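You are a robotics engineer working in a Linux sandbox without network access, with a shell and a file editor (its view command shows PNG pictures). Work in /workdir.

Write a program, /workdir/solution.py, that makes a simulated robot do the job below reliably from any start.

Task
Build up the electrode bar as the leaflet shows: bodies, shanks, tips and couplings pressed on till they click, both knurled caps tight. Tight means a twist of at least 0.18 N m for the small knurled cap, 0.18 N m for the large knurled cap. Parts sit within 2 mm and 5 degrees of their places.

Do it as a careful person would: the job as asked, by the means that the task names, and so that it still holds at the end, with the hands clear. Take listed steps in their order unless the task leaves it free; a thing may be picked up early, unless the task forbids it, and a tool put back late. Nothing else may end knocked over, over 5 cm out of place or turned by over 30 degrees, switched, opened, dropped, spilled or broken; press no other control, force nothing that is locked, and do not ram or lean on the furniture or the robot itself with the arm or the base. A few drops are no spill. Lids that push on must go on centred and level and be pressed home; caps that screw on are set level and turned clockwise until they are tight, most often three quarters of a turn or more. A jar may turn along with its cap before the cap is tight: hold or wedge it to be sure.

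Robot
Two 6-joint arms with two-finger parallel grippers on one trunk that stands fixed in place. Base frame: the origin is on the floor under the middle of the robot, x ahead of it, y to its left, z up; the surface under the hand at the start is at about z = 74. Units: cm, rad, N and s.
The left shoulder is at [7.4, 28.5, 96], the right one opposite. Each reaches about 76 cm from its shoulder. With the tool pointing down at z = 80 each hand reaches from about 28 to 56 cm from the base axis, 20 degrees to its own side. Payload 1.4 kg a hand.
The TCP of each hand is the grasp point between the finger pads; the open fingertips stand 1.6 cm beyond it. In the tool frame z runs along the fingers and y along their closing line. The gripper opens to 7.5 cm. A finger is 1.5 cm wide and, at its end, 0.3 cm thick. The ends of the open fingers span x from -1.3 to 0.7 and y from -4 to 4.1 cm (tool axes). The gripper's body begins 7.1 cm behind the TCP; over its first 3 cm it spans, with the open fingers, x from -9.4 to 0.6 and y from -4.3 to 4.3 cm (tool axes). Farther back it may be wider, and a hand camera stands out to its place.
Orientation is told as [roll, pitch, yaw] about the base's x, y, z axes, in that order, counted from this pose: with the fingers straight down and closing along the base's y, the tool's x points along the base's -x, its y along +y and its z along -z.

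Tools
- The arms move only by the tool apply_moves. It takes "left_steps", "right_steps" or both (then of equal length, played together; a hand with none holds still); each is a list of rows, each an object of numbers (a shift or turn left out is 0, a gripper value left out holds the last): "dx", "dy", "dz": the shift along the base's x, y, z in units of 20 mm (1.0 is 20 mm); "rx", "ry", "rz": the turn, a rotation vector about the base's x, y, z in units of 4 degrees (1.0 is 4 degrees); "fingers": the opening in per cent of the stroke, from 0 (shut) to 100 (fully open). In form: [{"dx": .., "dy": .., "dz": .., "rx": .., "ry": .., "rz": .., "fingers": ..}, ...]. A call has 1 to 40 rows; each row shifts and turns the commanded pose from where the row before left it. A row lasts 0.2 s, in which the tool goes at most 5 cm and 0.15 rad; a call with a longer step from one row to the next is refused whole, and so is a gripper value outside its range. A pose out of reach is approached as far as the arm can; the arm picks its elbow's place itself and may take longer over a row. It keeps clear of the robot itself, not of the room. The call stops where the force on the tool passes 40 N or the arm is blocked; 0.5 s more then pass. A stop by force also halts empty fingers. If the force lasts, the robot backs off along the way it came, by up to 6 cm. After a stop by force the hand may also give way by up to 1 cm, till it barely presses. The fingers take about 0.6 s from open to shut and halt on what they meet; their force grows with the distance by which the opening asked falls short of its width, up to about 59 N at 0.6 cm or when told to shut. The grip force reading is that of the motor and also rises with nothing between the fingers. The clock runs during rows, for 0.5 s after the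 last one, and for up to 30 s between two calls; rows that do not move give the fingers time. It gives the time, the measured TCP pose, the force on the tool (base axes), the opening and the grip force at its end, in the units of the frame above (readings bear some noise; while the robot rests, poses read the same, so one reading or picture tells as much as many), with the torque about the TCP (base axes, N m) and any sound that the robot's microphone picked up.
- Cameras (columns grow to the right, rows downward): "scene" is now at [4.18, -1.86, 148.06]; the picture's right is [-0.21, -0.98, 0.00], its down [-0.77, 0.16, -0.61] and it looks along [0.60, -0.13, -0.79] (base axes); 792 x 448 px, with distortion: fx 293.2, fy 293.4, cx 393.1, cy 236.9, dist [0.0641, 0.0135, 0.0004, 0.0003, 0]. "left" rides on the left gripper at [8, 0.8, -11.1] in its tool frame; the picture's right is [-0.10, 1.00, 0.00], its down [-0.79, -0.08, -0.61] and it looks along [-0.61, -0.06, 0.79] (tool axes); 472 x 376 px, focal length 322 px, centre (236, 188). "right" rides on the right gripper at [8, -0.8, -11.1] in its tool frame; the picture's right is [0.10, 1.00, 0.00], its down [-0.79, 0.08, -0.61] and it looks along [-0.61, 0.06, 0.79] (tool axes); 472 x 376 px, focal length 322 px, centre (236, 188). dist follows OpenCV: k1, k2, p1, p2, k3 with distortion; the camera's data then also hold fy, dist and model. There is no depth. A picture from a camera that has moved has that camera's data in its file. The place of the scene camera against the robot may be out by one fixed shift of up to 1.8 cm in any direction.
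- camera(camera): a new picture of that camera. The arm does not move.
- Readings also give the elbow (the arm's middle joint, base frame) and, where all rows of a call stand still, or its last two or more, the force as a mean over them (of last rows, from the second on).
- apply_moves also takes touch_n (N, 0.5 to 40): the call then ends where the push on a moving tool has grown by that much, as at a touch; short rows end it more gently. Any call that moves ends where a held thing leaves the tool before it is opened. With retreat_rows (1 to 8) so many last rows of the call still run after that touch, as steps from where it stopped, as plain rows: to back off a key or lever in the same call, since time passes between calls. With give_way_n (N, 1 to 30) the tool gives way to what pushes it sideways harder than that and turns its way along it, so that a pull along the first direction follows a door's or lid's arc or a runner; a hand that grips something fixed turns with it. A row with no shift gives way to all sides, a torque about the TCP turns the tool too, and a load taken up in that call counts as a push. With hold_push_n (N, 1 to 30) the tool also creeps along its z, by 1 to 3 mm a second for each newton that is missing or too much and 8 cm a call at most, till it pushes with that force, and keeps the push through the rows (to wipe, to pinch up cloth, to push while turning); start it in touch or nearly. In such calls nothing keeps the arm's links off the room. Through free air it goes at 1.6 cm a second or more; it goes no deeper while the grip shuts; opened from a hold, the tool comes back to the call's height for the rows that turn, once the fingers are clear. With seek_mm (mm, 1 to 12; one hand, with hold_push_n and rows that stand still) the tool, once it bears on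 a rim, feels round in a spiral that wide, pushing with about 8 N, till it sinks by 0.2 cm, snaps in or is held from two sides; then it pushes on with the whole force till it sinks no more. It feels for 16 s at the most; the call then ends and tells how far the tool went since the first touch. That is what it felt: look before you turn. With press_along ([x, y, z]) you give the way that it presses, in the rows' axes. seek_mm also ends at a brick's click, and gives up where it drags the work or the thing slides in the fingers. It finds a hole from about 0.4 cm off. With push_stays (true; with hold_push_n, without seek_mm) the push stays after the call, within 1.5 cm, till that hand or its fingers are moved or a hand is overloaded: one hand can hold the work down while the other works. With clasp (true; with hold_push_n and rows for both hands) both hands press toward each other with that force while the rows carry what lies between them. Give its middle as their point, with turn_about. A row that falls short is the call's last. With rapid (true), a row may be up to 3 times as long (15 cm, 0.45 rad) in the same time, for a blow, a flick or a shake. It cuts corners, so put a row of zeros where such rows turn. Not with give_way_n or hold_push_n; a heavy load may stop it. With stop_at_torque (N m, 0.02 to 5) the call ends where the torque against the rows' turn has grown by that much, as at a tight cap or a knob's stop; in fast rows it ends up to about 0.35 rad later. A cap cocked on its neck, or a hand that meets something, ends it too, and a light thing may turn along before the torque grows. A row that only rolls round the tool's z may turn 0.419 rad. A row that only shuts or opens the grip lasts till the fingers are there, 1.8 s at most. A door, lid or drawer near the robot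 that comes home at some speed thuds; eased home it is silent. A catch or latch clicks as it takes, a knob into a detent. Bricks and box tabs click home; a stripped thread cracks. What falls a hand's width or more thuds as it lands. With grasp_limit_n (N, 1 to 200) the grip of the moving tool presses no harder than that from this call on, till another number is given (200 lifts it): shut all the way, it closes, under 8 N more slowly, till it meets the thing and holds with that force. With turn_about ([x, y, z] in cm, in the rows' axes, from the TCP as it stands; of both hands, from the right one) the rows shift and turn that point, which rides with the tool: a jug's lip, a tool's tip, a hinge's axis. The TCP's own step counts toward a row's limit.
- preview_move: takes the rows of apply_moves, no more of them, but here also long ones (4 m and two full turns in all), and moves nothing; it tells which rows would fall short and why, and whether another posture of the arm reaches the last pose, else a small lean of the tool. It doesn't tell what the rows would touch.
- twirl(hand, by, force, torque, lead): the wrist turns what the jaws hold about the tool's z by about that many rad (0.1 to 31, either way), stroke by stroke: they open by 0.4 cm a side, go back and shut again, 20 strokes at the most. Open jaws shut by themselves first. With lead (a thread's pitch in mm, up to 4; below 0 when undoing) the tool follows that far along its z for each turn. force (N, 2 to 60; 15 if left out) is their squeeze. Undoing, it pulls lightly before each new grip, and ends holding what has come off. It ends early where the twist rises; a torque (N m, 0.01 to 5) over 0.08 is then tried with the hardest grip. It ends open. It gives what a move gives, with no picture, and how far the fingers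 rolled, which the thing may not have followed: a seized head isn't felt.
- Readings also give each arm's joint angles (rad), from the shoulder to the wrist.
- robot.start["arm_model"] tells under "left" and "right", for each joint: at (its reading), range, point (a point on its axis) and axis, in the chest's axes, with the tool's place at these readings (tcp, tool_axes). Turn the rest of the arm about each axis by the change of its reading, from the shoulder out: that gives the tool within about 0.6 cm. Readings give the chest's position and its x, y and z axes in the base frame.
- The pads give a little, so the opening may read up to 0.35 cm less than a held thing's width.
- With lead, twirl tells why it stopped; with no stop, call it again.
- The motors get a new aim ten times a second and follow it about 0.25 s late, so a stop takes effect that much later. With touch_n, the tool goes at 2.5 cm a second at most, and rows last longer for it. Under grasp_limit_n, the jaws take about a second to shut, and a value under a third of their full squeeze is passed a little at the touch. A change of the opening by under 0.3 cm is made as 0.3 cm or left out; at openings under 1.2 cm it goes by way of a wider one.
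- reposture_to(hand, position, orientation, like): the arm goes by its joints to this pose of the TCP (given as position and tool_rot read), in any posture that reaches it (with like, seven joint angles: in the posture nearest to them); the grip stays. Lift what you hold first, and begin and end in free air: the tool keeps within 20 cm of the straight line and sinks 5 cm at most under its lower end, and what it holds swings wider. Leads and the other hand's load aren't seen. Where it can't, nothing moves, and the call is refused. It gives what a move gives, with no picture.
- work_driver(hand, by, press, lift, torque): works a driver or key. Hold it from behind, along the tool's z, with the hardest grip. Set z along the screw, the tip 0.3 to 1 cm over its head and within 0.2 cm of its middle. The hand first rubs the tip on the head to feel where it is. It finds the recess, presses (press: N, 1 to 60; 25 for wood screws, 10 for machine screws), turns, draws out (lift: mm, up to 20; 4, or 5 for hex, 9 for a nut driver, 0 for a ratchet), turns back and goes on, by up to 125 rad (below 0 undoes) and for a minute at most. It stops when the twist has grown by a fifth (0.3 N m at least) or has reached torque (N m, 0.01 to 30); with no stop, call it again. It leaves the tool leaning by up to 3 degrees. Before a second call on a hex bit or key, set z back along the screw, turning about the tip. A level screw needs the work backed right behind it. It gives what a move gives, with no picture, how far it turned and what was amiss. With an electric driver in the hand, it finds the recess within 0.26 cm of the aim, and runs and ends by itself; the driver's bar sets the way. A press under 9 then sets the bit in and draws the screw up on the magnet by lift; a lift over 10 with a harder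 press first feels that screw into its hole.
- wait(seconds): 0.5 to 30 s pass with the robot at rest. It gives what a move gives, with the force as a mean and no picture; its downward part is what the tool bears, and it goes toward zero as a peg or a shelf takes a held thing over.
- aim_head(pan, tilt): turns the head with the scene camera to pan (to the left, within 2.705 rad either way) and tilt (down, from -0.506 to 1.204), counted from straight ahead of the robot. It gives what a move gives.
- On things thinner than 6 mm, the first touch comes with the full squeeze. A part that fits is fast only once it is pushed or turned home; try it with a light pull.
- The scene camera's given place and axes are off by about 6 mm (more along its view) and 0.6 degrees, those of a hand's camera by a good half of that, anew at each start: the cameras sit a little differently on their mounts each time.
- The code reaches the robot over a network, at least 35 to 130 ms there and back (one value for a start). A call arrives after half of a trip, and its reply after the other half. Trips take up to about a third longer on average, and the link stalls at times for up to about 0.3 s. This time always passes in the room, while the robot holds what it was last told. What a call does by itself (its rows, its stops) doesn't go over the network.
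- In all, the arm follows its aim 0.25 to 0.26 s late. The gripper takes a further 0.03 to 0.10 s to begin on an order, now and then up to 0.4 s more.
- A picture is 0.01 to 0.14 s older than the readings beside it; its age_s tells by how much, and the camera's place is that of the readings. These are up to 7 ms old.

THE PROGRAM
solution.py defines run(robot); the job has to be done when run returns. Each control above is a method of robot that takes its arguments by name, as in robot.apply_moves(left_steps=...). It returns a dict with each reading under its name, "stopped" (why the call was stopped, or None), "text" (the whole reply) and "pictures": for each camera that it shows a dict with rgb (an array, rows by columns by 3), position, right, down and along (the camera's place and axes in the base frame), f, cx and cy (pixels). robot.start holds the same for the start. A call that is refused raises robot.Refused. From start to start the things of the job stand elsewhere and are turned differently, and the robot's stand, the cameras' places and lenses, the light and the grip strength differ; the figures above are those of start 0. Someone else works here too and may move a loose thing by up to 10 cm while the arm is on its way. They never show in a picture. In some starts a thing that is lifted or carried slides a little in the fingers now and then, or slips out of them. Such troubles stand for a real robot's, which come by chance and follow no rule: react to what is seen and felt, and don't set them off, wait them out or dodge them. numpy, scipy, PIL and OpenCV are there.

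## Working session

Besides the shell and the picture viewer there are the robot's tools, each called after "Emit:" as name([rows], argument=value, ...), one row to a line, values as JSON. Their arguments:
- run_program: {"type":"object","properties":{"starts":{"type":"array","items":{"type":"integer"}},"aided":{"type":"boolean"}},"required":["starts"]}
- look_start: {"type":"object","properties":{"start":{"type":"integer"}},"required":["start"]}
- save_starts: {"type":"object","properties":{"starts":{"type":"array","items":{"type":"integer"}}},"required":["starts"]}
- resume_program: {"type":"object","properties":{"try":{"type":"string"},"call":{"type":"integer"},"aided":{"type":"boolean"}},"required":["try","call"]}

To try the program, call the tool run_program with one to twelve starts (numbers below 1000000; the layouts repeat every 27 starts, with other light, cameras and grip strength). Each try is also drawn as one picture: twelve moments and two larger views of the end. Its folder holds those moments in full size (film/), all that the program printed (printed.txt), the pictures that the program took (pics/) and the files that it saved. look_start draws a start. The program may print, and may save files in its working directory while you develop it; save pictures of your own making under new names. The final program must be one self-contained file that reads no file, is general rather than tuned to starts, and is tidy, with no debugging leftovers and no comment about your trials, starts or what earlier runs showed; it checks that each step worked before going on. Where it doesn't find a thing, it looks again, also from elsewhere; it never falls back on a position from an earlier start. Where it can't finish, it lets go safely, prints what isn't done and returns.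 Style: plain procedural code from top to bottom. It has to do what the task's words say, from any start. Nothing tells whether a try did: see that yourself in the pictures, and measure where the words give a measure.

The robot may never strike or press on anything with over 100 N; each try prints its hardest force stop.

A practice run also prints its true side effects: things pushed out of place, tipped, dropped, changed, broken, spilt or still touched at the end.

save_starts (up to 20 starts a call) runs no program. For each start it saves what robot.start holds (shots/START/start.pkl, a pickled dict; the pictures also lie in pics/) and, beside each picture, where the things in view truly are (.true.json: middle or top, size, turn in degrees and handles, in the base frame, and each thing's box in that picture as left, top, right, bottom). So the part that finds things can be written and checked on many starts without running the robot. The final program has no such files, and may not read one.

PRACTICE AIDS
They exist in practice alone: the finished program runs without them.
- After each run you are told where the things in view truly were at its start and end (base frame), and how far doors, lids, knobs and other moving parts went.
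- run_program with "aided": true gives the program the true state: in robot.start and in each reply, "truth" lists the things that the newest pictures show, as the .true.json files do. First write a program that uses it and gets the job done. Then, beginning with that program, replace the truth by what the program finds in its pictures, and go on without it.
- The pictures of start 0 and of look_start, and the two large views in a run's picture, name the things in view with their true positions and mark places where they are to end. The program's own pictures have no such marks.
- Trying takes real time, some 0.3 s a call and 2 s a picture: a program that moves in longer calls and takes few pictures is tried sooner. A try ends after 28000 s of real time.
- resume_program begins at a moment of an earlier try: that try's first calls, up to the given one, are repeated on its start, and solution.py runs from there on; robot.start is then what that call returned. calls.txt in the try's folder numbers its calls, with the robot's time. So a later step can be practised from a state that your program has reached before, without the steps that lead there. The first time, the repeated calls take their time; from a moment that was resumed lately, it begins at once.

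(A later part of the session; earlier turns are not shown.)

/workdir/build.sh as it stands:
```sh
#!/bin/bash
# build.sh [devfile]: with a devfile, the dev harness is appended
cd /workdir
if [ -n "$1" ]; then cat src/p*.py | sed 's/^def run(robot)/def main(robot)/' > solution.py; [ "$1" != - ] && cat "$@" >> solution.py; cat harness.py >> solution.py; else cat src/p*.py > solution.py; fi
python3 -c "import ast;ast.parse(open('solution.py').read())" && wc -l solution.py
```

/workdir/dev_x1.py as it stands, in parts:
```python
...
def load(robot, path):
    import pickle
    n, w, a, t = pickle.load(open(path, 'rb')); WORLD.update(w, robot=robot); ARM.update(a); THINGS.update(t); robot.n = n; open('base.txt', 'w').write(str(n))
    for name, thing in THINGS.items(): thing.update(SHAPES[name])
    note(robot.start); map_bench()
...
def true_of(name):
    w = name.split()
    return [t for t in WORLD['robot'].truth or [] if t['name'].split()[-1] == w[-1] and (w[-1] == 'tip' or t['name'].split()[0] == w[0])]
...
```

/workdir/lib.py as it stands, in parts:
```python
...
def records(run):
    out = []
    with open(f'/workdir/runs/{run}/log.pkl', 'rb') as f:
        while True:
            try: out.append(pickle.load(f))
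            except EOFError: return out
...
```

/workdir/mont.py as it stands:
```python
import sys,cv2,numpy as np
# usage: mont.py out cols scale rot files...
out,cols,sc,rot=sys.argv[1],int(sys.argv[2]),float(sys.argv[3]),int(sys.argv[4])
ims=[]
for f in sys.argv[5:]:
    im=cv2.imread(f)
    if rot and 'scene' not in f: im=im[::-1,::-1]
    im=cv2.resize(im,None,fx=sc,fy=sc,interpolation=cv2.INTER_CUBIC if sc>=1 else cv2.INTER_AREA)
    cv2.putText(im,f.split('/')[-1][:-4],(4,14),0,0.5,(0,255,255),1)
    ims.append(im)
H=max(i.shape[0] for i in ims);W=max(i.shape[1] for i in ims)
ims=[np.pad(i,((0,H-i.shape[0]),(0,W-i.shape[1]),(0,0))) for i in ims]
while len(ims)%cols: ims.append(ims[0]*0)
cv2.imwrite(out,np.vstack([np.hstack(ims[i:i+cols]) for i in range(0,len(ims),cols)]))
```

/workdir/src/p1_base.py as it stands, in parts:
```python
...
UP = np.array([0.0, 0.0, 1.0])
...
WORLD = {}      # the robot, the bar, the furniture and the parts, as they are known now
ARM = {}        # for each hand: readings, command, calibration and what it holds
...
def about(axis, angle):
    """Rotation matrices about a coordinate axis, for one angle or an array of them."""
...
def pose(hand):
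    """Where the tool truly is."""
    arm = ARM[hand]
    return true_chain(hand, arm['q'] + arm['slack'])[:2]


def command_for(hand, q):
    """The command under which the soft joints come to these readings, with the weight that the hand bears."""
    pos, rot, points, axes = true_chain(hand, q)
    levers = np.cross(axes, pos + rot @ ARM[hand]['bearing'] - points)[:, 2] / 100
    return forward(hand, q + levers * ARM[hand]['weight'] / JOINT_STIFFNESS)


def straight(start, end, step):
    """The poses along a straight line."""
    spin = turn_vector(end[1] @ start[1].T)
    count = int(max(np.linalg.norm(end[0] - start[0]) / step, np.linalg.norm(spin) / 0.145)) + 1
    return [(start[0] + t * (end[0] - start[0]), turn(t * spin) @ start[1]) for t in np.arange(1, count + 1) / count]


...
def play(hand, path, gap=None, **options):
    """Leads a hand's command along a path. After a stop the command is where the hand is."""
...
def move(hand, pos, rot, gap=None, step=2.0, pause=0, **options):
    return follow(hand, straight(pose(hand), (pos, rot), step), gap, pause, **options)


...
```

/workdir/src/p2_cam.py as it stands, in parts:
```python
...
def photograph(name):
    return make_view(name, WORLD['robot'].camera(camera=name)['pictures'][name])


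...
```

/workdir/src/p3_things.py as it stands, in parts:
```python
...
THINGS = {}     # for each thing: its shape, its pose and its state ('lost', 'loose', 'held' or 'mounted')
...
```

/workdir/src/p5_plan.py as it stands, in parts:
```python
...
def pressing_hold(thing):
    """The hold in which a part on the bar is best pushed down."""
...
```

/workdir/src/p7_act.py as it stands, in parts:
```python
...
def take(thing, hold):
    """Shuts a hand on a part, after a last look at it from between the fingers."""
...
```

```bash
cd /workdir && for d in runs/014_*; do echo $d; grep -v '^    \|^  File' $d/out.txt | cut -c1-170 ; done
```

```text
runs/014_start1
left 4 (0.06 0.47 -0.03 3.39 -0.50 -2.73) (1.45 -0.05 0.12) (8.14 0.90 -10.6)
right 4 (0.06 0.33 0.03 -2.66 1.22 1.23) (-1.10 -0.14 0.56) (7.88 -0.65 -11.0)
bar (48.1 -11.3 74.0) (0.00 0.00 -0.50) lost ['long tube']
== small body t 102.8
  examine (64.8 -41.0 75.2) fit 0.94 seen 1.00 lead 0.48 T[-0.00 -0.65 -0.06 t90/90] #77
  plan 8.4 r s-90 l2.2 c2.7 yaw-110 -> r s-90 l2.2 c0.7 yaw-90 (39.0 -18.0 75.2)
  take 0.99 0.92 (-0.02 0.01 0.04) T[-0.03 -0.64 -0.02 t89/90] #80
  #83 shut 2.48 err (0.10 -0.05 -0.11) 0.5deg gap 2.52
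  held 0.81 (0.02 0.02 -0.05) -0.1deg T[0.11 -0.70 0.10 t88/90] #85
  plan 5.0 r sinf l0.0 c1.1 yaw-109 -> r sinf l0.0 c0.0 yaw-90 (39.0 -18.0 75.2)
  held 0.81 (0.01 0.01 -0.02) 0.1deg T[-0.09 -0.18 0.09 t90/92] #88
  #91 down err (-0.18 -0.09 0.12) 0.6deg gap 2.52
  examine (38.8 -18.1 75.2) fit 0.22 seen 1.00 lead 0.05 T[0.71 -0.09 -0.06 t90/90] #97
  TROUBLE the small body isn't where it was 97
  examine (38.0 -18.3 75.2) fit 0.92 seen 1.00 lead 0.46 T[-0.06 -0.33 -0.06 t90/90] #100
  plan 2.2 r s55 l2.8 c0.7 yaw90 -> r s55 l2.8 c1.5 yaw-0 
  take 0.96 0.75 (-0.19 -0.02 0.08) T[-0.25 -0.35 0.02 t90/90] #103
  #107 shut 2.48 err (-0.07 -0.16 -0.08) 0.3deg gap 2.48
  held 0.78 (-0.09 0.01 -0.32) 0.7deg T[-0.19 -0.27 0.22 t91/90] #109
  plan 1.9 r sinf l0.0 c0.4 yaw90 -> r sinf l0.0 c1.9 yaw-0 
  seat (0.07 0.07 0.15) (-0.12 -0.31)
  held 0.77 (0.05 0.00 -0.04) -0.6deg T[0.23 -0.26 0.16 t1/2] #112
  peck 1.57 (0.00 0.00) from (-0.18 -0.05 1.99) to (0.00 -0.18 0.24) F (-1.00 -0.10 -0.20)
  in (0.00 -0.13 0.08) F (-3.30 -0.90 4.50)
  left T[0.17 -0.33 -0.10 t0/0]
  #131 shut 2.48 err (-0.07 -0.02 -0.07) 0.1deg gap 2.52
  lever 0.1 reach 47.1
  press 10 (1.40 0.80 9.9) (0.00 -0.09 -0.02) moved (-0.09 -0.01 -0.14) [78.9]
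  press 15 (0.50 0.90 14.9) (0.02 -0.19 -0.05) moved (-0.12 -0.12 -0.22) [78.9]
   !! #134 t=205.4 apply_moves {} ['heard: snap']
  press 19 (2.30 1.60 18.7) (-0.09 -0.13 -0.01) moved (-0.13 -0.14 -0.33) [78.8]
  left T[0.17 -0.33 0.00 t0/0]
== large body t 210.0
  examine (58.9 -25.7 75.6) fit 0.86 seen 0.75 lead 0.62 T[-0.02 -0.40 -0.06 t90/90] #141
  plan 5.2 r s112 l2.2 c0.2 yaw52 -> r s112 l2.2 c0.2 yaw120 (39.0 -15.0 75.6)
  take 0.99 0.90 (-0.13 -0.19 0.17) T[-0.15 -0.59 0.10 t92/90] #144
  #148 shut 3.28 err (0.02 0.02 -0.09) 0.2deg gap 3.36
  held 0.94 (0.03 0.02 -0.02) -0.1deg T[-0.10 -0.59 0.22 t92/90] #150
  plan 5.0 r sinf l0.0 c0.3 yaw52 -> r sinf l0.0 c0.1 yaw120 (39.0 -15.0 75.6)
  held 0.94 (0.01 -0.00 -0.01) 0.1deg T[-0.03 -0.28 0.19 t90/89] #153
  #157 down err (-0.19 -0.11 0.21) 0.3deg gap 3.36
  examine (38.8 -14.8 75.6) fit 0.94 seen 1.00 lead 0.50 T[-0.03 -0.05 -0.06 t90/90] #163
  plan 2.2 r s55 l2.8 c0.7 yaw120 -> r s55 l2.8 c1.5 yaw-0 
  take 0.95 0.78 (-0.16 -0.28 0.17) T[-0.19 -0.33 0.11 t89/90] #166
  #171 shut 3.28 err (-0.04 -0.10 -0.07) 0.2deg gap 3.36
  held 0.76 (0.07 0.02 -0.13) 0.4deg T[-0.10 -0.33 0.30 t89/90] #173
  plan 1.4 r sinf l0.0 c0.3 yaw120 -> r sinf l0.0 c1.4 yaw0 
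  seat (0.02 0.00 0.05) (0.54 -0.09)
  held 0.72 (-0.05 0.00 0.09) 0.2deg T[0.15 -0.36 0.05 t0/0] #177
  peck 1.57 (0.00 0.00) from (-0.05 0.03 2.08) to (-0.04 -0.05 0.15) F (-0.50 -0.50 -1.10)
  in (0.03 -0.08 0.11) F (-4.40 -2.00 5.00)
  left T[0.12 -0.33 -0.10 t0/0]
  #192 shut 3.28 err (-0.03 -0.03 0.11) 0.4deg gap 3.33
  lever 0.5 reach 44.7
  press 10 (-1.20 -0.60 9.50) (0.02 -0.11 0.01) moved (-0.04 -0.15 -0.11) [78.9]
  press 15 (-1.60 -0.70 14.6) (0.00 -0.19 -0.01) moved (-0.05 -0.18 -0.17) [78.9]
   !! #195 t=286.1 apply_moves {} ['heard: snap']
  press 19 (-2.60 -0.90 16.8) (0.06 -0.58 0.03) moved (-0.07 -0.23 -0.30) [78.8]
  left T[0.12 -0.33 0.00 t0/0]
== small bush t 290.4
  examine (33.5 13.2 75.4) fit 0.98 seen 1.00 lead 1.00 T[-0.14 0.01 -0.01 t0/0] #203
  plan 0.4 r s-12 l2.0 c0.0 yaw-50 -> r s-12 l2.0 c0.4 yaw-80 
  take 0.90 0.71 (0.51 0.04 0.06) T[0.37 0.04 0.05 t0/0] #207
  #210 shut 1.34 err (-0.01 -0.19 -0.18) 0.2deg gap 1.26
  held 0.94 (0.12 0.07 -0.10) 2.6deg T[0.31 0.02 0.01 t3/0] #212
  plan 0.5 r sinf l0.0 c0.0 yaw-50 -> r sinf l0.0 c0.5 yaw-70 
  seat (-0.11 -0.01 -0.03) (0.24 -0.21)
  held 0.93 (0.02 0.00 -0.02) 0.3deg T[0.19 -0.43 -0.30 t0/2] #215
  peck 1.4 (0.00 0.00) from (0.02 -0.03 2.03) to (0.09 -0.01 0.51) F (2.50 0.50 2.60)
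  in (0.08 0.01 0.48) F (3.00 -0.40 5.00)
  left T[0.17 -0.33 0.37 t0/0]
== large bush t 327.0
  examine (58.0 -0.97 75.4) fit 0.99 seen 1.00 lead 1.00 T[0.47 -0.07 0.00 t0/0] #226
  plan 2.0 r s30 l2.0 c0.9 yaw10 -> r s30 l2.0 c1.1 yaw60 
  take 1.00 0.99 (-0.08 -0.21 0.17) T[0.39 -0.28 0.18 t0/0] #229
  #234 shut 1.74 err (0.02 -0.05 0.09) 0.2deg gap 1.65
  held 0.91 (-0.07 0.04 0.08) -0.3deg T[0.49 -0.27 0.14 t0/0] #236
  plan 2.1 r sinf l0.0 c1.0 yaw10 -> r sinf l0.0 c2.1 yaw70 
  seat (0.02 0.19 -0.12) (-0.16 -0.16)
  held 0.77 (0.01 -0.00 -0.02) 0.5deg T[0.15 -0.23 -0.02 t1/1] #239
  peck 1.4 (0.00 0.00) from (-0.01 -0.06 1.97) to (0.02 0.05 1.42) F (-0.70 -1.40 7.30)
  peck 1.4 (0.20 0.00) from (0.18 0.04 1.98) to (0.03 0.03 1.37) F (0.10 -1.00 7.60)
  peck 1.4 (0.10 0.17) from (-0.03 0.09 1.72) to (0.08 0.29 1.46) F (0.20 -2.20 8.80)
  peck 1.4 (-0.10 0.17) from (-0.09 0.17 2.11) to (-0.04 0.20 1.48) F (-0.80 -1.00 7.20)
  peck 1.4 (-0.20 0.00) from (-0.11 -0.02 2.15) to (-0.17 0.02 1.48) F (-0.20 -0.50 7.70)
  peck 1.4 (-0.10 -0.17) from (-0.05 -0.17 2.08) to (0.04 -0.13 1.39) F (-1.10 -1.50 7.50)
  peck 1.4 (0.10 -0.17) from (0.11 -0.20 1.89) to (0.23 -0.16 1.47) F (-1.20 -1.60 7.70)
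  peck 1.4 (0.38 0.00) from (0.40 0.05 2.11) to (0.33 -0.05 1.44) F (-0.40 -0.30 8.70)
  peck 1.4 (0.31 0.22) from (0.29 0.19 2.01) to (0.38 0.28 1.46) F (-0.30 -1.30 7.30)
  peck 1.4 (0.12 0.36) from (-0.11 0.27 1.79) to (0.18 0.37 1.48) F (-0.20 -1.60 6.90)
  peck 1.4 (-0.12 0.36) from (-0.06 0.37 2.02) to (0.10 0.45 1.48) F (0.00 -0.60 7.80)
  peck 1.4 (-0.31 0.22) from (-0.30 0.21 2.15) to (-0.08 0.27 1.48) F (0.40 -0.80 7.20)
  peck 1.4 (-0.38 0.00) from (-0.35 -0.04 1.99) to (-0.07 0.07 1.35) F (0.60 -1.60 5.40)
  peck 1.4 (-0.31 -0.22) from (-0.34 -0.22 2.07) to (-0.21 -0.18 1.49) F (0.60 -1.00 8.30)
  peck 1.4 (-0.12 -0.36) from (-0.10 -0.37 2.05) to (-0.06 -0.30 1.47) F (0.20 0.10 8.20)
  peck 1.4 (0.12 -0.36) from (0.09 -0.38 1.98) to (0.09 -0.32 1.44) F (0.40 -1.70 8.70)
  peck 1.4 (0.31 -0.22) from (0.32 -0.24 1.92) to (0.35 -0.21 1.46) F (1.20 -0.10 10.6)
  TROUBLE the large bush doesn't go in 311
  held 0.89 (0.05 0.01 -0.08) 0.0deg T[0.14 -0.29 0.03 t0/0] #313
  plan 1.2 r sinf l0.0 c0.3 yaw-60 -> r sinf l0.0 c1.2 yaw-0 
  seat (0.01 0.02 0.03) (-0.15 0.10)
  held 0.86 (-0.04 -0.01 0.07) 0.1deg T[0.18 -0.31 0.00 t0/0] #317
  peck 1.4 (0.00 0.00) from (-0.04 0.02 1.93) to (0.09 -0.01 1.18) F (-2.20 0.20 5.80)
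  peck 1.4 (0.20 0.00) from (-0.04 -0.10 1.80) to (0.09 -0.05 0.37) F (-0.30 0.30 3.00)
  in (0.09 -0.05 0.35) F (-1.60 -1.00 6.50)
  left T[0.22 -0.33 0.37 t0/0]
== small pin t 469.8
  examine (40.4 -41.6 76.1) fit 1.00 seen 1.00 lead 1.00 T[-0.35 -0.51 -0.04 t0/0] #334
  plan 0.9 r s0 l2.6 c0.0 yaw70 -> r s0 l2.6 c0.9 yaw130 
  take 1.00 0.91 (-0.09 0.05 0.03) T[-0.44 -0.46 -0.01 t0/0] #337
  #341 shut 0.58 err (-0.10 -0.08 0.01) 0.3deg gap 0.45
  held 0.48 (-0.05 0.01 -0.05) 0.0deg T[-0.47 -0.42 -0.05 t0/0] #343
  plan 0.9 r sinf l0.0 c0.0 yaw-10 -> r sinf l0.0 c0.9 yaw-70 
  seat (-0.12 -0.03 -0.05) (0.30 -0.21)
  held 0.45 (-0.02 0.00 -0.04) 1.4deg T[0.12 -0.27 0.06 t1/0] #346
  peck 1.55 (0.00 0.00) from (0.07 -0.04 2.33) to (0.10 0.02 2.21) F (4.70 1.00 11.2)
  peck 1.55 (0.20 0.00) from (0.15 -0.04 2.28) to (0.18 -0.03 2.17) F (2.00 -0.60 11.0)
  peck 1.55 (0.10 0.17) from (0.15 0.20 1.96) to (0.10 0.18 0.70) F (0.90 0.00 3.30)
  in (0.09 0.21 0.69) F (7.10 1.60 5.70)
  left T[0.17 -0.33 -0.65 t0/0]
== large pin t 518.8
  examine (41.5 -48.6 76.0) fit 0.86 seen 1.00 lead 1.00 T[-0.79 -0.54 -0.05 t0/0] #372
  plan 0.9 r s0 l2.6 c0.0 yaw-40 -> r s0 l2.6 c0.9 yaw120 
  take 0.89 0.71 (0.18 -0.01 0.04) T[-0.61 -0.55 -0.01 t0/0] #375
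  #378 shut 0.94 err (-0.07 0.01 -0.03) 0.2deg gap 1.54
  TROUBLE the fingers didn't close on the large pin 381
  examine (41.8 -48.7 76.0) fit 0.87 seen 1.00 lead 1.00 T[-0.39 -0.64 -0.05 t0/0] #384
  plan 0.9 r s0 l2.6 c0.0 yaw-120 -> r s0 l2.6 c0.9 yaw120 
  take 0.83 0.72 (-0.18 0.07 0.03) T[-0.57 -0.57 -0.02 t0/0] #388
  #391 shut 0.94 err (0.08 0.04 0.17) 0.3deg gap 0.88
  held 0.66 (0.06 0.02 -0.03) 0.0deg T[-0.53 -0.45 0.05 t0/0] #393
  plan 0.9 r sinf l0.0 c0.0 yaw-0 -> r sinf l0.0 c0.9 yaw120 
  seat (-0.03 0.02 -0.02) (0.15 -0.22)
  held 0.68 (0.00 0.01 0.01) 0.5deg T[0.12 -0.40 0.03 t0/0] #396
  peck 1.55 (0.00 0.00) from (-0.12 -0.11 1.99) to (-0.03 -0.00 0.67) F (1.00 0.20 4.00)
  in (-0.03 -0.01 0.64) F (2.50 2.20 6.20)
  left T[0.22 -0.33 -0.65 t0/0]
== small cap t 569.6
  examine (34.8 -28.6 75.4) fit 0.67 seen 1.00 lead 1.00 T[-0.52 -0.28 -0.01 t0/0] #410
  plan 0.0 r s0 l1.5 c0.0 yaw-20 -> r s0 l1.5 c0.0 yaw-80 
  take 0.83 0.67 (-0.02 0.08 0.11) T[-0.53 -0.20 0.10 t0/0] #413
  #417 shut 2.42 err (-0.09 -0.05 0.01) 0.3deg gap 2.48
  held 0.86 (-0.00 0.01 -0.19) 0.3deg T[-0.49 -0.15 0.27 t0/0] #419
  plan 0.0 r sinf l0.0 c0.0 yaw-60 -> r sinf l0.0 c0.0 yaw-80 
  seat (-0.04 -0.03 0.01) (0.45 -0.27)
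  held 0.75 (0.04 -0.00 -0.06) -0.4deg T[0.07 -0.05 0.40 t1/1] #422
  peck 3.7 (0.00 0.00) from (0.03 -0.02 4.35) to (-0.08 -0.10 2.69) F (5.20 2.50 2.50)
  peck 0.8 (0.00 0.00) from (-0.06 -0.02 1.16) to (-0.05 0.02 1.03) F (-2.30 -1.20 7.60)
  peck 0.8 (0.20 0.00) from (0.18 -0.01 1.31) to (0.17 -0.01 1.08) F (1.70 0.50 7.00)
  peck 0.8 (0.10 0.17) from (0.02 0.06 1.25) to (-0.00 0.12 1.08) F (-3.40 -0.20 4.30)
  peck 0.8 (-0.10 0.17) from (-0.15 0.16 1.36) to (-0.06 0.30 0.86) F (-2.70 -1.60 5.20)
  peck 0.8 (-0.20 0.00) from (-0.22 -0.05 1.48) to (-0.25 0.05 1.15) F (5.30 1.40 7.90)
  peck 0.8 (-0.10 -0.17) from (-0.09 -0.13 1.44) to (-0.01 -0.09 1.14) F (4.60 1.70 6.80)
  peck 0.8 (0.10 -0.17) from (0.05 -0.14 1.43) to (0.04 -0.09 1.14) F (2.10 0.20 5.30)
  peck 0.8 (0.38 0.00) from (0.33 0.01 1.41) to (0.30 -0.00 1.14) F (-1.30 -0.30 5.40)
  peck 0.8 (0.31 0.22) from (0.31 0.19 1.39) to (0.29 0.25 1.10) F (-5.20 -2.70 5.50)
  peck 0.8 (0.12 0.36) from (0.14 0.30 1.22) to (0.19 0.33 1.14) F (1.60 -0.10 7.10)
  peck 0.8 (-0.12 0.36) from (0.08 0.36 1.64) to (-0.08 0.36 0.89) F (4.90 0.80 7.10)
  peck 0.8 (-0.31 0.22) from (-0.39 0.19 1.40) to (-0.35 0.21 1.16) F (0.80 0.10 6.10)
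  peck 0.8 (-0.38 0.00) from (-0.35 0.01 1.32) to (-0.32 0.10 1.10) F (-1.30 0.00 5.80)
  peck 0.8 (-0.31 -0.22) from (-0.23 -0.17 1.41) to (-0.25 -0.05 1.09) F (-4.70 -1.60 6.00)
  peck 0.8 (-0.12 -0.36) from (-0.11 -0.26 1.44) to (-0.02 -0.22 1.09) F (0.50 1.50 5.90)
  peck 0.8 (0.12 -0.36) from (0.07 -0.33 1.31) to (0.10 -0.32 1.11) F (5.70 2.90 7.70)
  peck 0.8 (0.31 -0.22) from (0.31 -0.23 1.47) to (0.26 -0.25 1.11) F (1.70 1.60 6.00)
  TROUBLE the small cap doesn't go in 517
  held 0.86 (0.03 -0.00 -0.06) -0.1deg T[0.10 -0.07 0.49 t1/1] #519
  plan 0.0 r sinf l0.0 c0.0 yaw-80 -> r sinf l0.0 c0.0 yaw-80 
  seat (-0.02 -0.02 0.02) (0.41 -0.25)
  held 0.86 (0.03 0.01 -0.04) -1.4deg T[0.15 0.05 0.49 t2/1] #522
  peck 3.7 (0.00 0.00) from (0.06 0.02 4.46) to (0.13 0.05 2.76) F (1.60 0.60 3.10)
  peck 0.8 (0.00 0.00) from (-0.04 -0.00 1.26) to (-0.08 0.13 1.14) F (4.20 1.70 9.00)
  peck 0.8 (0.20 0.00) from (0.08 -0.00 1.28) to (0.06 0.01 1.17) F (0.80 0.20 8.20)
  peck 0.8 (0.10 0.17) from (0.12 0.17 1.33) to (0.09 0.26 1.21) F (1.20 0.60 7.90)
  peck 0.8 (-0.10 0.17) from (-0.10 0.13 1.30) to (-0.18 0.22 1.19) F (2.10 -0.60 7.20)
  peck 0.8 (-0.20 0.00) from (-0.14 0.01 1.28) to (-0.13 0.04 1.21) F (0.60 0.20 6.40)
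  peck 0.8 (-0.10 -0.17) from (-0.10 -0.08 1.30) to (-0.06 -0.09 1.17) F (3.50 0.60 7.30)
  peck 0.8 (0.10 -0.17) from (0.03 -0.15 1.36) to (0.06 -0.13 1.16) F (3.60 0.70 8.00)
  peck 0.8 (0.38 0.00) from (0.29 0.02 1.30) to (0.27 0.03 1.23) F (2.60 1.40 8.00)
  peck 0.8 (0.31 0.22) from (0.32 0.18 1.45) to (0.31 0.19 1.24) F (1.40 0.10 7.10)
  peck 0.8 (0.12 0.36) from (0.25 0.33 1.48) to (0.24 0.32 1.27) F (2.20 -0.90 7.50)
  peck 0.8 (-0.12 0.36) from (-0.05 0.35 1.36) to (-0.12 0.42 0.98) F (4.40 1.60 7.10)
  peck 0.8 (-0.31 0.22) from (-0.41 0.19 1.44) to (-0.40 0.19 1.25) F (-0.60 0.10 4.80)
  peck 0.8 (-0.38 0.00) from (-0.36 0.05 1.44) to (-0.31 0.07 1.23) F (0.40 0.00 5.50)
  peck 0.8 (-0.31 -0.22) from (-0.23 -0.10 1.46) to (-0.16 -0.08 1.20) F (2.70 0.20 6.40)
  peck 0.8 (-0.12 -0.36) from (-0.12 -0.19 1.35) to (-0.06 -0.17 1.20) F (1.80 2.60 7.70)
  peck 0.8 (0.12 -0.36) from (0.04 -0.32 1.31) to (0.06 -0.28 1.20) F (2.00 2.20 8.70)
  peck 0.8 (0.31 -0.22) from (0.16 -0.16 1.32) to (0.16 -0.10 1.18) F (2.10 1.80 6.40)
  TROUBLE the small cap doesn't go in 616
  held 0.83 (-0.01 -0.01 -0.00) -1.7deg T[0.07 0.01 0.48 t1/1] #618
  plan 0.0 r sinf l0.0 c0.0 yaw-80 -> r sinf l0.0 c0.0 yaw-80 
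  seat (-0.01 0.02 0.04) (0.48 -0.32)
  held 0.83 (0.03 0.01 -0.03) -1.1deg T[0.08 0.12 0.49 t1/1] #622
  peck 3.7 (0.00 0.00) from (0.03 -0.03 4.31) to (0.13 0.06 2.78) F (-1.70 -0.20 1.90)
  peck 0.8 (0.00 0.00) from (-0.16 -0.11 1.28) to (-0.16 0.05 1.17) F (-3.60 -1.40 6.70)
  peck 0.8 (0.20 0.00) from (0.04 -0.05 1.29) to (0.07 -0.06 1.19) F (0.80 0.80 8.30)
  peck 0.8 (0.10 0.17) from (0.18 0.19 1.35) to (0.10 0.33 1.27) F (1.80 -0.30 8.60)
  peck 0.8 (-0.10 0.17) from (-0.05 0.21 1.32) to (-0.09 0.38 1.01) F (2.90 1.10 7.50)
  peck 0.8 (-0.20 0.00) from (-0.20 0.01 1.40) to (-0.23 0.10 1.26) F (3.00 0.00 7.30)
  peck 0.8 (-0.10 -0.17) from (-0.15 -0.15 1.46) to (-0.13 -0.05 1.22) F (-5.10 -0.90 7.10)
  peck 0.8 (0.10 -0.17) from (0.15 -0.14 1.40) to (0.10 -0.05 1.24) F (2.90 1.30 7.40)
  peck 0.8 (0.38 0.00) from (0.29 -0.05 1.34) to (0.16 0.16 1.27) F (0.80 -0.20 8.30)
  peck 0.8 (0.31 0.22) from (0.28 0.18 1.36) to (0.19 0.30 1.26) F (1.70 -1.10 7.50)
  peck 0.8 (0.12 0.36) from (0.24 0.33 1.38) to (0.22 0.35 1.30) F (0.40 -0.60 6.40)
  peck 0.8 (-0.12 0.36) from (-0.09 0.34 1.22) to (-0.09 0.38 1.00) F (-2.50 -1.10 5.20)
  peck 0.8 (-0.31 0.22) from (-0.30 0.19 1.50) to (-0.45 0.33 1.29) F (3.40 0.40 7.80)
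  peck 0.8 (-0.38 0.00) from (-0.33 0.06 1.37) to (-0.30 0.07 1.27) F (0.20 -0.60 6.10)
  peck 0.8 (-0.31 -0.22) from (-0.25 -0.08 1.44) to (-0.20 -0.09 1.25) F (3.00 1.40 7.50)
  peck 0.8 (-0.12 -0.36) from (-0.08 -0.15 1.49) to (-0.03 -0.14 1.23) F (3.60 3.10 7.20)
  peck 0.8 (0.12 -0.36) from (0.07 -0.18 1.46) to (0.03 -0.08 1.21) F (-6.30 -1.80 6.60)
  peck 0.8 (0.31 -0.22) from (0.23 -0.28 1.33) to (0.19 -0.15 1.25) F (1.50 1.00 7.00)
  TROUBLE the small cap doesn't go in 714
  held 0.79 (-0.06 -0.00 -0.00) -0.9deg T[0.13 -0.05 0.52 t0/0] #716
  plan 0.0 r sinf l0.0 c0.0 yaw130 -> r sinf l0.0 c0.0 yaw-80 
  seat (0.00 -0.02 0.02) (0.51 -0.23)
  held 0.82 (0.01 0.01 0.02) -1.8deg T[0.05 0.04 0.59 t2/1] #720
  peck 3.7 (0.00 0.00) from (0.02 0.04 4.22) to (0.14 0.09 2.78) F (1.50 0.00 2.90)
  peck 0.8 (0.00 0.00) from (-0.02 0.10 1.38) to (-0.03 0.08 1.21) F (-0.60 -0.30 8.00)
  peck 0.8 (0.20 0.00) from (0.07 -0.02 1.30) to (0.01 0.03 1.19) F (-1.30 -0.80 8.50)
  peck 0.8 (0.10 0.17) from (0.13 0.15 1.36) to (0.04 0.29 1.25) F (-1.70 -1.10 6.50)
  peck 0.8 (-0.10 0.17) from (-0.03 0.18 1.34) to (-0.07 0.27 1.05) F (3.20 0.90 7.70)
  peck 0.8 (-0.20 0.00) from (-0.12 -0.07 1.58) to (-0.15 0.15 1.31) F (3.90 0.20 7.20)
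  peck 0.8 (-0.10 -0.17) from (-0.04 -0.13 1.38) to (-0.06 -0.04 1.35) F (6.40 2.10 6.40)
  peck 0.8 (0.10 -0.17) from (0.07 -0.15 1.40) to (0.06 -0.07 1.30) F (1.90 0.60 7.10)
  peck 0.8 (0.38 0.00) from (0.29 -0.03 1.35) to (0.22 0.08 1.30) F (-0.20 -0.20 7.40)
  peck 0.8 (0.31 0.22) from (0.27 0.16 1.41) to (0.17 0.37 1.30) F (1.40 -1.10 8.60)
  peck 0.8 (0.12 0.36) from (0.23 0.32 1.41) to (0.13 0.50 1.32) F (3.00 -0.80 7.80)
  peck 0.8 (-0.12 0.36) from (-0.13 0.42 1.34) to (-0.11 0.43 1.06) F (0.10 -0.30 6.70)
  peck 0.8 (-0.31 0.22) from (-0.29 0.16 1.52) to (-0.45 0.37 1.34) F (3.50 0.00 5.70)
  peck 0.8 (-0.38 0.00) from (-0.36 0.02 1.39) to (-0.33 0.15 1.30) F (3.20 0.50 7.90)
  peck 0.8 (-0.31 -0.22) from (-0.18 -0.09 1.37) to (-0.15 -0.08 1.28) F (2.60 0.70 7.40)
  peck 0.8 (-0.12 -0.36) from (-0.05 -0.28 1.39) to (-0.09 -0.12 1.28) F (3.50 1.20 7.50)
  peck 0.8 (0.12 -0.36) from (-0.00 -0.17 1.38) to (0.01 -0.13 1.28) F (0.70 1.60 7.50)
  peck 0.8 (0.31 -0.22) from (0.20 -0.25 1.53) to (0.21 -0.13 1.26) F (0.00 0.70 7.70)
  TROUBLE the small cap doesn't go in 821
  held 0.81 (-0.02 0.00 0.05) -2.2deg T[0.17 -0.05 0.57 t2/0] #823
GAVE UP
real 1352 cpu 44
runs/014_start4
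left 4 (-0.36 -0.46 -0.88 -1.22 1.09 -4.77) (-1.05 -0.74 -0.37) (8.53 0.62 -11.0)
right 4 (-0.31 0.47 0.14 -1.12 1.40 0.07) (-0.49 0.53 0.68) (8.03 -1.23 -10.7)
bar (48.2 -1.23 74.0) (0.00 0.00 -1.29) lost ['long tube', 'short tube']
== small body t 94.2
  examine (45.7 -40.5 75.2) fit 0.88 seen 1.00 lead 0.35 T[-0.21 -0.01 -0.06 t90/90] #71
  plan 5.1 r s-90 l2.2 c0.0 yaw-57 -> r s-90 l2.2 c0.0 yaw60 (42.0 -30.0 75.2)
  take 0.93 0.94 (-0.25 -0.06 0.14) T[-0.46 -0.07 0.08 t89/90] #74
  #78 shut 2.48 err (-0.06 0.10 -0.05) 0.3deg gap 2.55
  held 0.79 (0.01 -0.01 -0.01) 0.7deg T[-0.39 -0.08 0.09 t88/90] #80
  plan 5.2 r sinf l0.0 c0.0 yaw-57 -> r sinf l0.0 c0.1 yaw60 (42.0 -30.0 75.2)
  held 0.75 (0.01 0.00 -0.01) -0.3deg T[-0.40 -0.22 0.05 t90/92] #83
  #87 down err (-0.18 0.02 0.10) 0.5deg gap 2.55
  examine (41.8 -30.0 75.2) fit 0.24 seen 1.00 lead 0.04 T[0.02 -0.48 -0.06 t90/90] #93
  TROUBLE the small body isn't where it was 93
  examine (41.5 -29.6 75.2) fit 0.87 seen 1.00 lead 0.41 T[-0.33 -0.07 -0.06 t90/90] #96
  plan 2.2 r s55 l2.8 c0.7 yaw-120 -> r s55 l2.8 c1.5 yaw-0 
  take 0.96 0.83 (0.20 0.00 0.06) T[-0.13 -0.07 0.00 t90/90] #99
  #102 shut 2.48 err (-0.02 0.07 -0.10) 0.2deg gap 2.52
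  held 0.82 (0.06 -0.00 -0.12) 0.4deg T[-0.19 -0.03 0.13 t90/90] #104
  plan 1.4 r sinf l0.0 c0.4 yaw-119 -> r sinf l0.0 c1.4 yaw1 
  no sighting
  seat (0.00 0.00 0.00) (0.00 0.00)
  held 0.76 (-0.03 0.00 0.09) -0.0deg T[0.47 -0.03 0.13 t0/1] #107
  peck 1.57 (0.00 0.00) from (-0.05 -0.02 2.16) to (0.12 0.15 0.36) F (-0.60 0.70 0.00)
  in (0.16 0.21 0.18) F (-2.00 -0.80 3.80)
  left T[0.26 -0.23 -0.10 t0/0]
  #122 shut 2.48 err (-0.04 -0.01 0.03) 0.2deg gap 2.52
  lever 0.2 reach 50.5
  press 10 (1.40 -1.20 9.30) (0.05 0.02 0.00) moved (-0.01 0.09 -0.14) [78.9]
  press 15 (-1.90 1.00 13.4) (-0.01 -0.07 -0.01) moved (-0.07 0.11 -0.21) [78.9]
  press 19 (0.20 -0.70 18.3) (0.00 -0.09 0.01) moved (-0.10 0.12 -0.27) [78.9]
  press 23 (1.20 -1.30 22.4) (0.02 -0.06 -0.07) moved (-0.21 0.21 -0.39) [78.9]
  press 27 (1.50 -0.60 25.4) (0.01 -0.15 -0.14) moved (-0.29 0.29 -0.51) [78.9]
  press 30 (1.40 -0.20 27.8) (-0.04 -0.16 -0.15) moved (-0.39 0.31 -0.75) [78.9]
   !! #129 t=217.5 apply_moves {} ['stopped in row 5 (left hand): the arm was blocked (hand on something outside); the commanded pose is now the measured one']
  press 33 (2.50 -1.90 1.50) (-0.01 0.04 0.00) moved (-0.04 0.03 -0.01) [78.9]
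  left T[0.26 -0.23 -0.10 t0/0]
  TROUBLE the small body didn't click 133
  #143 shut 2.48 err (0.05 -0.05 -0.01) 0.2deg gap 2.52
  lever 0.1 reach 50.6
  press 10 (0.80 -0.40 13.2) (-0.06 -0.05 0.00) moved (-0.11 0.05 -0.19) [78.9]
  press 15 (-0.50 0.70 17.9) (-0.08 -0.07 0.01) moved (-0.15 0.05 -0.25) [78.9]
  press 19 (-1.60 0.40 20.4) (-0.06 -0.12 0.04) moved (-0.18 0.05 -0.33) [78.9]
  press 23 (0.20 -0.20 25.0) (-0.18 -0.09 -0.06) moved (-0.40 0.16 -0.53) [78.9]
  press 27 (1.00 -0.60 28.2) (-0.15 -0.15 -0.11) moved (-0.46 0.29 -0.75) [78.9]
   !! #149 t=245.3 apply_moves {} ['stopped in row 4 (left hand): the arm was blocked (hand on something outside); the commanded pose is now the measured one']
  press 30 (2.00 -0.70 1.60) (0.03 0.05 0.01) moved (-0.10 0.03 0.03) [78.9]
  left T[0.26 -0.23 -0.10 t0/0]
  TROUBLE the small body didn't click 153
  #162 shut 2.48 err (0.01 -0.03 0.06) 0.1deg gap 2.52
  lever 0.1 reach 50.5
  press 10 (0.90 -1.30 13.1) (-0.02 -0.01 -0.02) moved (-0.05 0.08 -0.20) [78.9]
  press 15 (-0.70 0.80 17.9) (-0.11 -0.01 0.01) moved (-0.07 0.12 -0.29) [78.9]
  press 19 (0.50 -0.60 21.9) (-0.09 -0.10 -0.02) moved (-0.15 0.09 -0.33) [78.9]
  press 23 (0.60 -0.40 24.7) (-0.08 -0.10 -0.07) moved (-0.27 0.24 -0.53) [78.9]
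  press 27 (3.00 -2.30 29.2) (-0.09 -0.11 -0.11) moved (-0.38 0.28 -0.76) [78.9]
   !! #168 t=272.2 apply_moves {} ['stopped in row 5 (left hand): the arm was blocked (hand on something outside); the commanded pose is now the measured one']
  press 30 (2.70 -1.30 1.70) (-0.03 0.03 0.01) moved (-0.05 0.03 0.01) [78.9]
  left T[0.26 -0.23 -0.10 t0/0]
  TROUBLE the small body didn't click 172
GAVE UP
real 251 cpu 42
```

```bash
cd /workdir && python3 - <<'E'
from lib import *
for run,a,b,h,nm in (('012_start1',124,134,'right','small'),('012_start3',121,132,'right','small'),('013_start1',125-117,130-117,'right','small'),('013_start1',197-117,205-117,'right','large'),('014_start1',131,137,'right','small'),('014_start4',122,132,'left','small'),('014_start4',143,151,'left','small')):
    R=records(run); print(run, [ (t['centre'][2],t['tilt'],t['yaw'],round(r[h+'_force'][2]),r.get('heard','')) for n,k,r in R[a:b] for t in r['truth'] if t['name']==nm+' electrode body' and n!='camera'])
E
python3 mont.py tmp/m.png 4 1 1 runs/014_start4/pics/1{33,53}_left.png runs/012_start1/pics/136_right.png runs/014_start1/pics/13[78]_right.png
```

```text
012_start1 [(78.9, 1, 165.0, 1, ''), (78.9, 1, 165.0, 8, ''), (78.9, 1, 165.0, 12, ''), (78.9, 1, 165.0, 18, ''), (78.9, 1, 165.0, 22, ''), (78.9, 1, 165.0, 25, ''), (78.9, 1, 165.0, 29, ''), (79.0, 1, 165.0, 1, ''), (78.9, 1, 165.0, 3, ''), (78.9, 1, 165.0, 5, '')]
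012_start3 [(78.9, 0, -176.0, 0, ''), (78.9, 0, -176.0, 8, ''), (78.9, 0, -176.0, 14, ''), (78.8, 0, -176.0, 17, ''), (78.8, 0, -176.0, 22, ''), (78.8, 0, -176.0, 26, ''), (78.8, 0, -176.0, 29, ''), (78.8, 1, -176.0, 1, ''), (78.8, 0, -176.0, 2, ''), (78.8, 0, -176.0, 3, ''), (78.8, 0, -176.0, 3, 'snap')]
013_start1 [(78.9, 1, 169.0, 1, ''), (78.9, 1, 169.0, 10, ''), (78.8, 0, 169.0, 14, 'snap'), (78.8, 0, 169.0, -2, ''), (78.8, 0, 169.0, 0, '')]
013_start1 [(78.9, 0, 166.0, 0, ''), (78.9, 0, 166.0, 9, ''), (78.9, 0, 166.0, 16, ''), (78.8, 0, 166.0, 18, ''), (78.8, 0, 166.0, 22, 'snap'), (78.8, 0, 166.0, 0, 'pop'), (78.8, 0, 166.0, 1, ''), (78.8, 0, 166.0, 0, 'snap')]
014_start1 [(78.9, 0, 170.0, 0, ''), (78.9, 0, 170.0, 10, ''), (78.9, 0, 170.0, 15, ''), (78.8, 0, 170.0, 19, 'snap'), (78.8, 0, 170.0, 1, ''), (78.8, 0, 170.0, 2, '')]
014_start4 [(78.9, 0, -159.0, 2, ''), (78.9, 0, -159.0, 9, ''), (78.9, 0, -159.0, 13, ''), (78.9, 0, -159.0, 18, ''), (78.9, 0, -160.0, 22, ''), (78.9, 0, -160.0, 25, ''), (78.9, 0, -160.0, 28, ''), (78.9, 0, -160.0, 2, ''), (78.9, 0, -159.0, 5, ''), (78.9, 0, -159.0, 5, '')]
014_start4 [(78.9, 0, -159.0, 1, ''), (78.9, 0, -159.0, 13, ''), (78.9, 0, -159.0, 18, ''), (78.9, 0, -159.0, 20, ''), (78.9, 0, -159.0, 25, ''), (78.9, 0, -159.0, 28, ''), (78.9, 0, -159.0, 2, ''), (78.9, 0, -159.0, 5, '')][ WARN:0@0.005] global loadsave.cpp:275 findDecoder imread_('runs/014_start4/pics/133_left.png'): can't open/read file: check file path/integrity
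Traceback (most recent call last):
  File "/workdir/mont.py", line 7, in <module>
    if rot and 'scene' not in f: im=im[::-1,::-1]
                                    ~~^^^^^^^^^^^
TypeError: 'NoneType' object is not subscriptable
```

View /workdir/tmp/m.png

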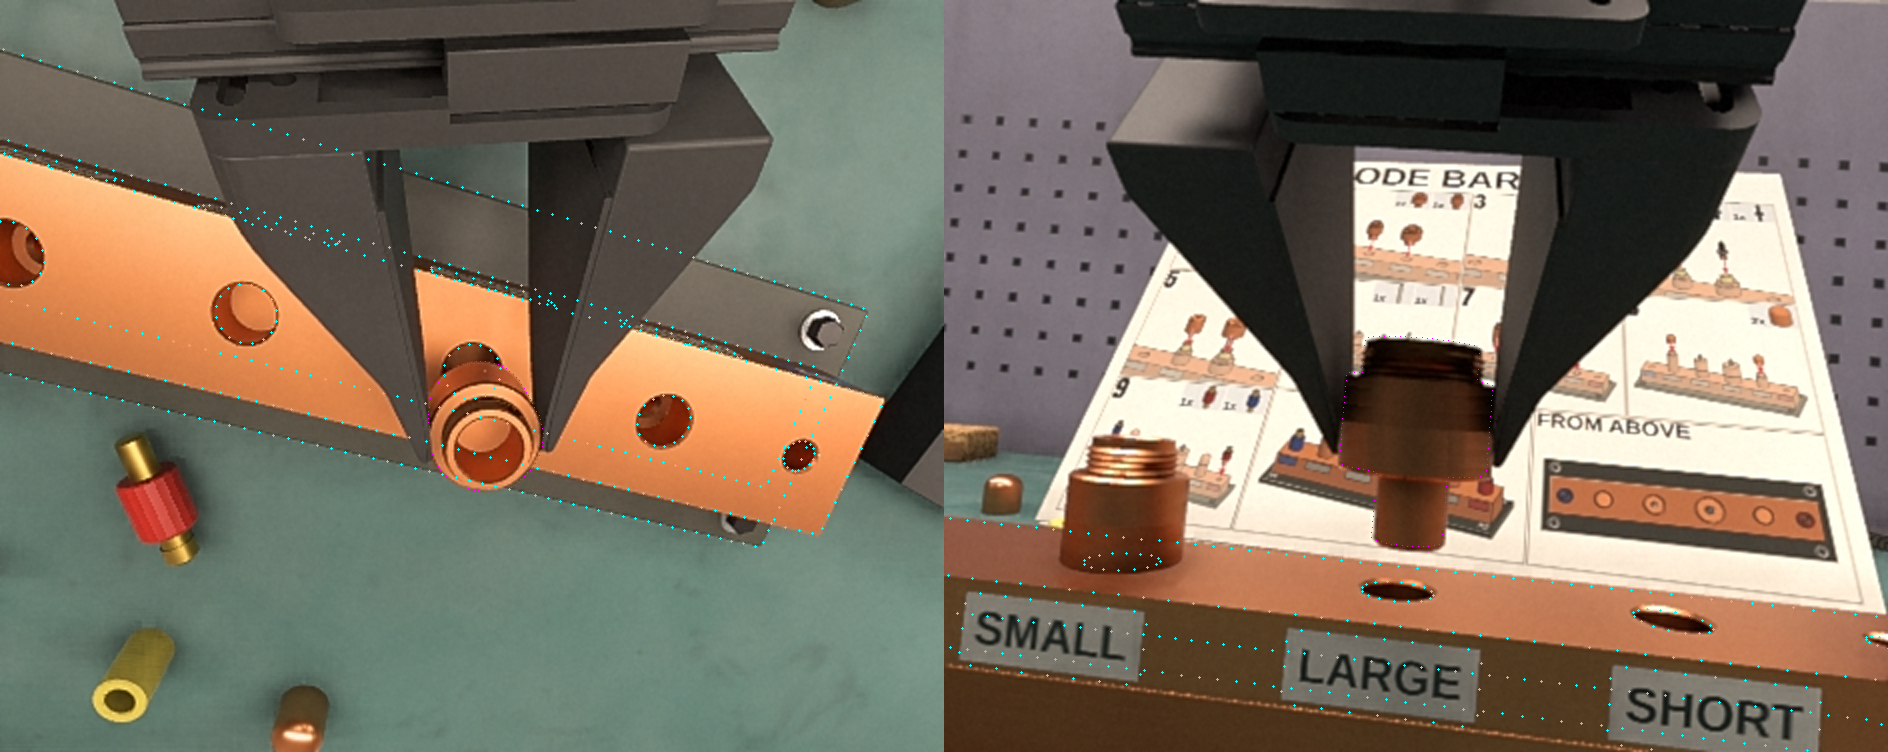

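```bash
cd /workdir && cat runs/014_start4/saved.txt | head -3; cat runs/014_start1/saved.txt | tr '\n' ';'; cat > dev_m.py <<'E'
def main(robot):
    load(robot, '/workdir/runs/014_start4/state_small_body_set.pkl')
    thing = THINGS['small body']; hold = pressing_hold(thing); print(hold['hand'], np.degrees(hold['grasp']['slant']), hold['grasp']['level'])
    take(thing, hold); hand = hold['hand']; arm = ARM[hand]; photograph(hand)
    pos0, rot0 = pose(hand); axis = pos0 + rot0 @ arm['bearing']; print(pos0)
    def T(): t = true_of('small body')[0]; return f"{t['centre'][2]}/{t['tilt']}/{t['yaw']:.0f}"
    for k, a in enumerate(np.radians([0, -7, -14, -21, -28, -35, -42, 7, 14, 21, 0])):
        tw = about(2, a); pos, rot = axis + tw @ (pos0 - axis), tw @ rot0
        if k:
            for pull in (4, 10, 16, 22):
                arm['weight'] = pull; c = command_for(hand, q); play(hand, straight(arm['command'], c, .7) + [c] * 2)
                if true_of('small body')[0]['centre'][2] > 79.05: break
            arm['weight'] = 1; line = f'pull {pull} {T()}'
            move(hand, pos + .4 * UP, rot, step=.3, pause=2); move(hand, pos - .3 * UP, rot, step=.3, pause=2)
        else: line = ''
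        q = arm['q']; c0 = WORLD['clicks']
        for force in (6, 12, 16, 20, 25):
            arm['weight'] = -force; c = command_for(hand, q); r = play(hand, straight(arm['command'], c, .7) + [c] * 3)
            line += f" | {arm['force'][2]:.0f} {T()} {r.get('heard') or ''}"
            if WORLD['clicks'] > c0: break
        print(line); arm['weight'] = 0; c = command_for(hand, q); play(hand, straight(arm['command'], c, 1) + [c] * 2)
E
./build.sh dev_x1.py dev_m.py
```

```text
survey 68
small body set 115
small body set 133
survey 74;small body set 123;small body 138;large body set 185;large body 199;small bush set 223;small bush 223;large bush set 331;large bush 331;small pin set 369;small pin 369;large pin set 407;large pin 407;1758 solution.py
```

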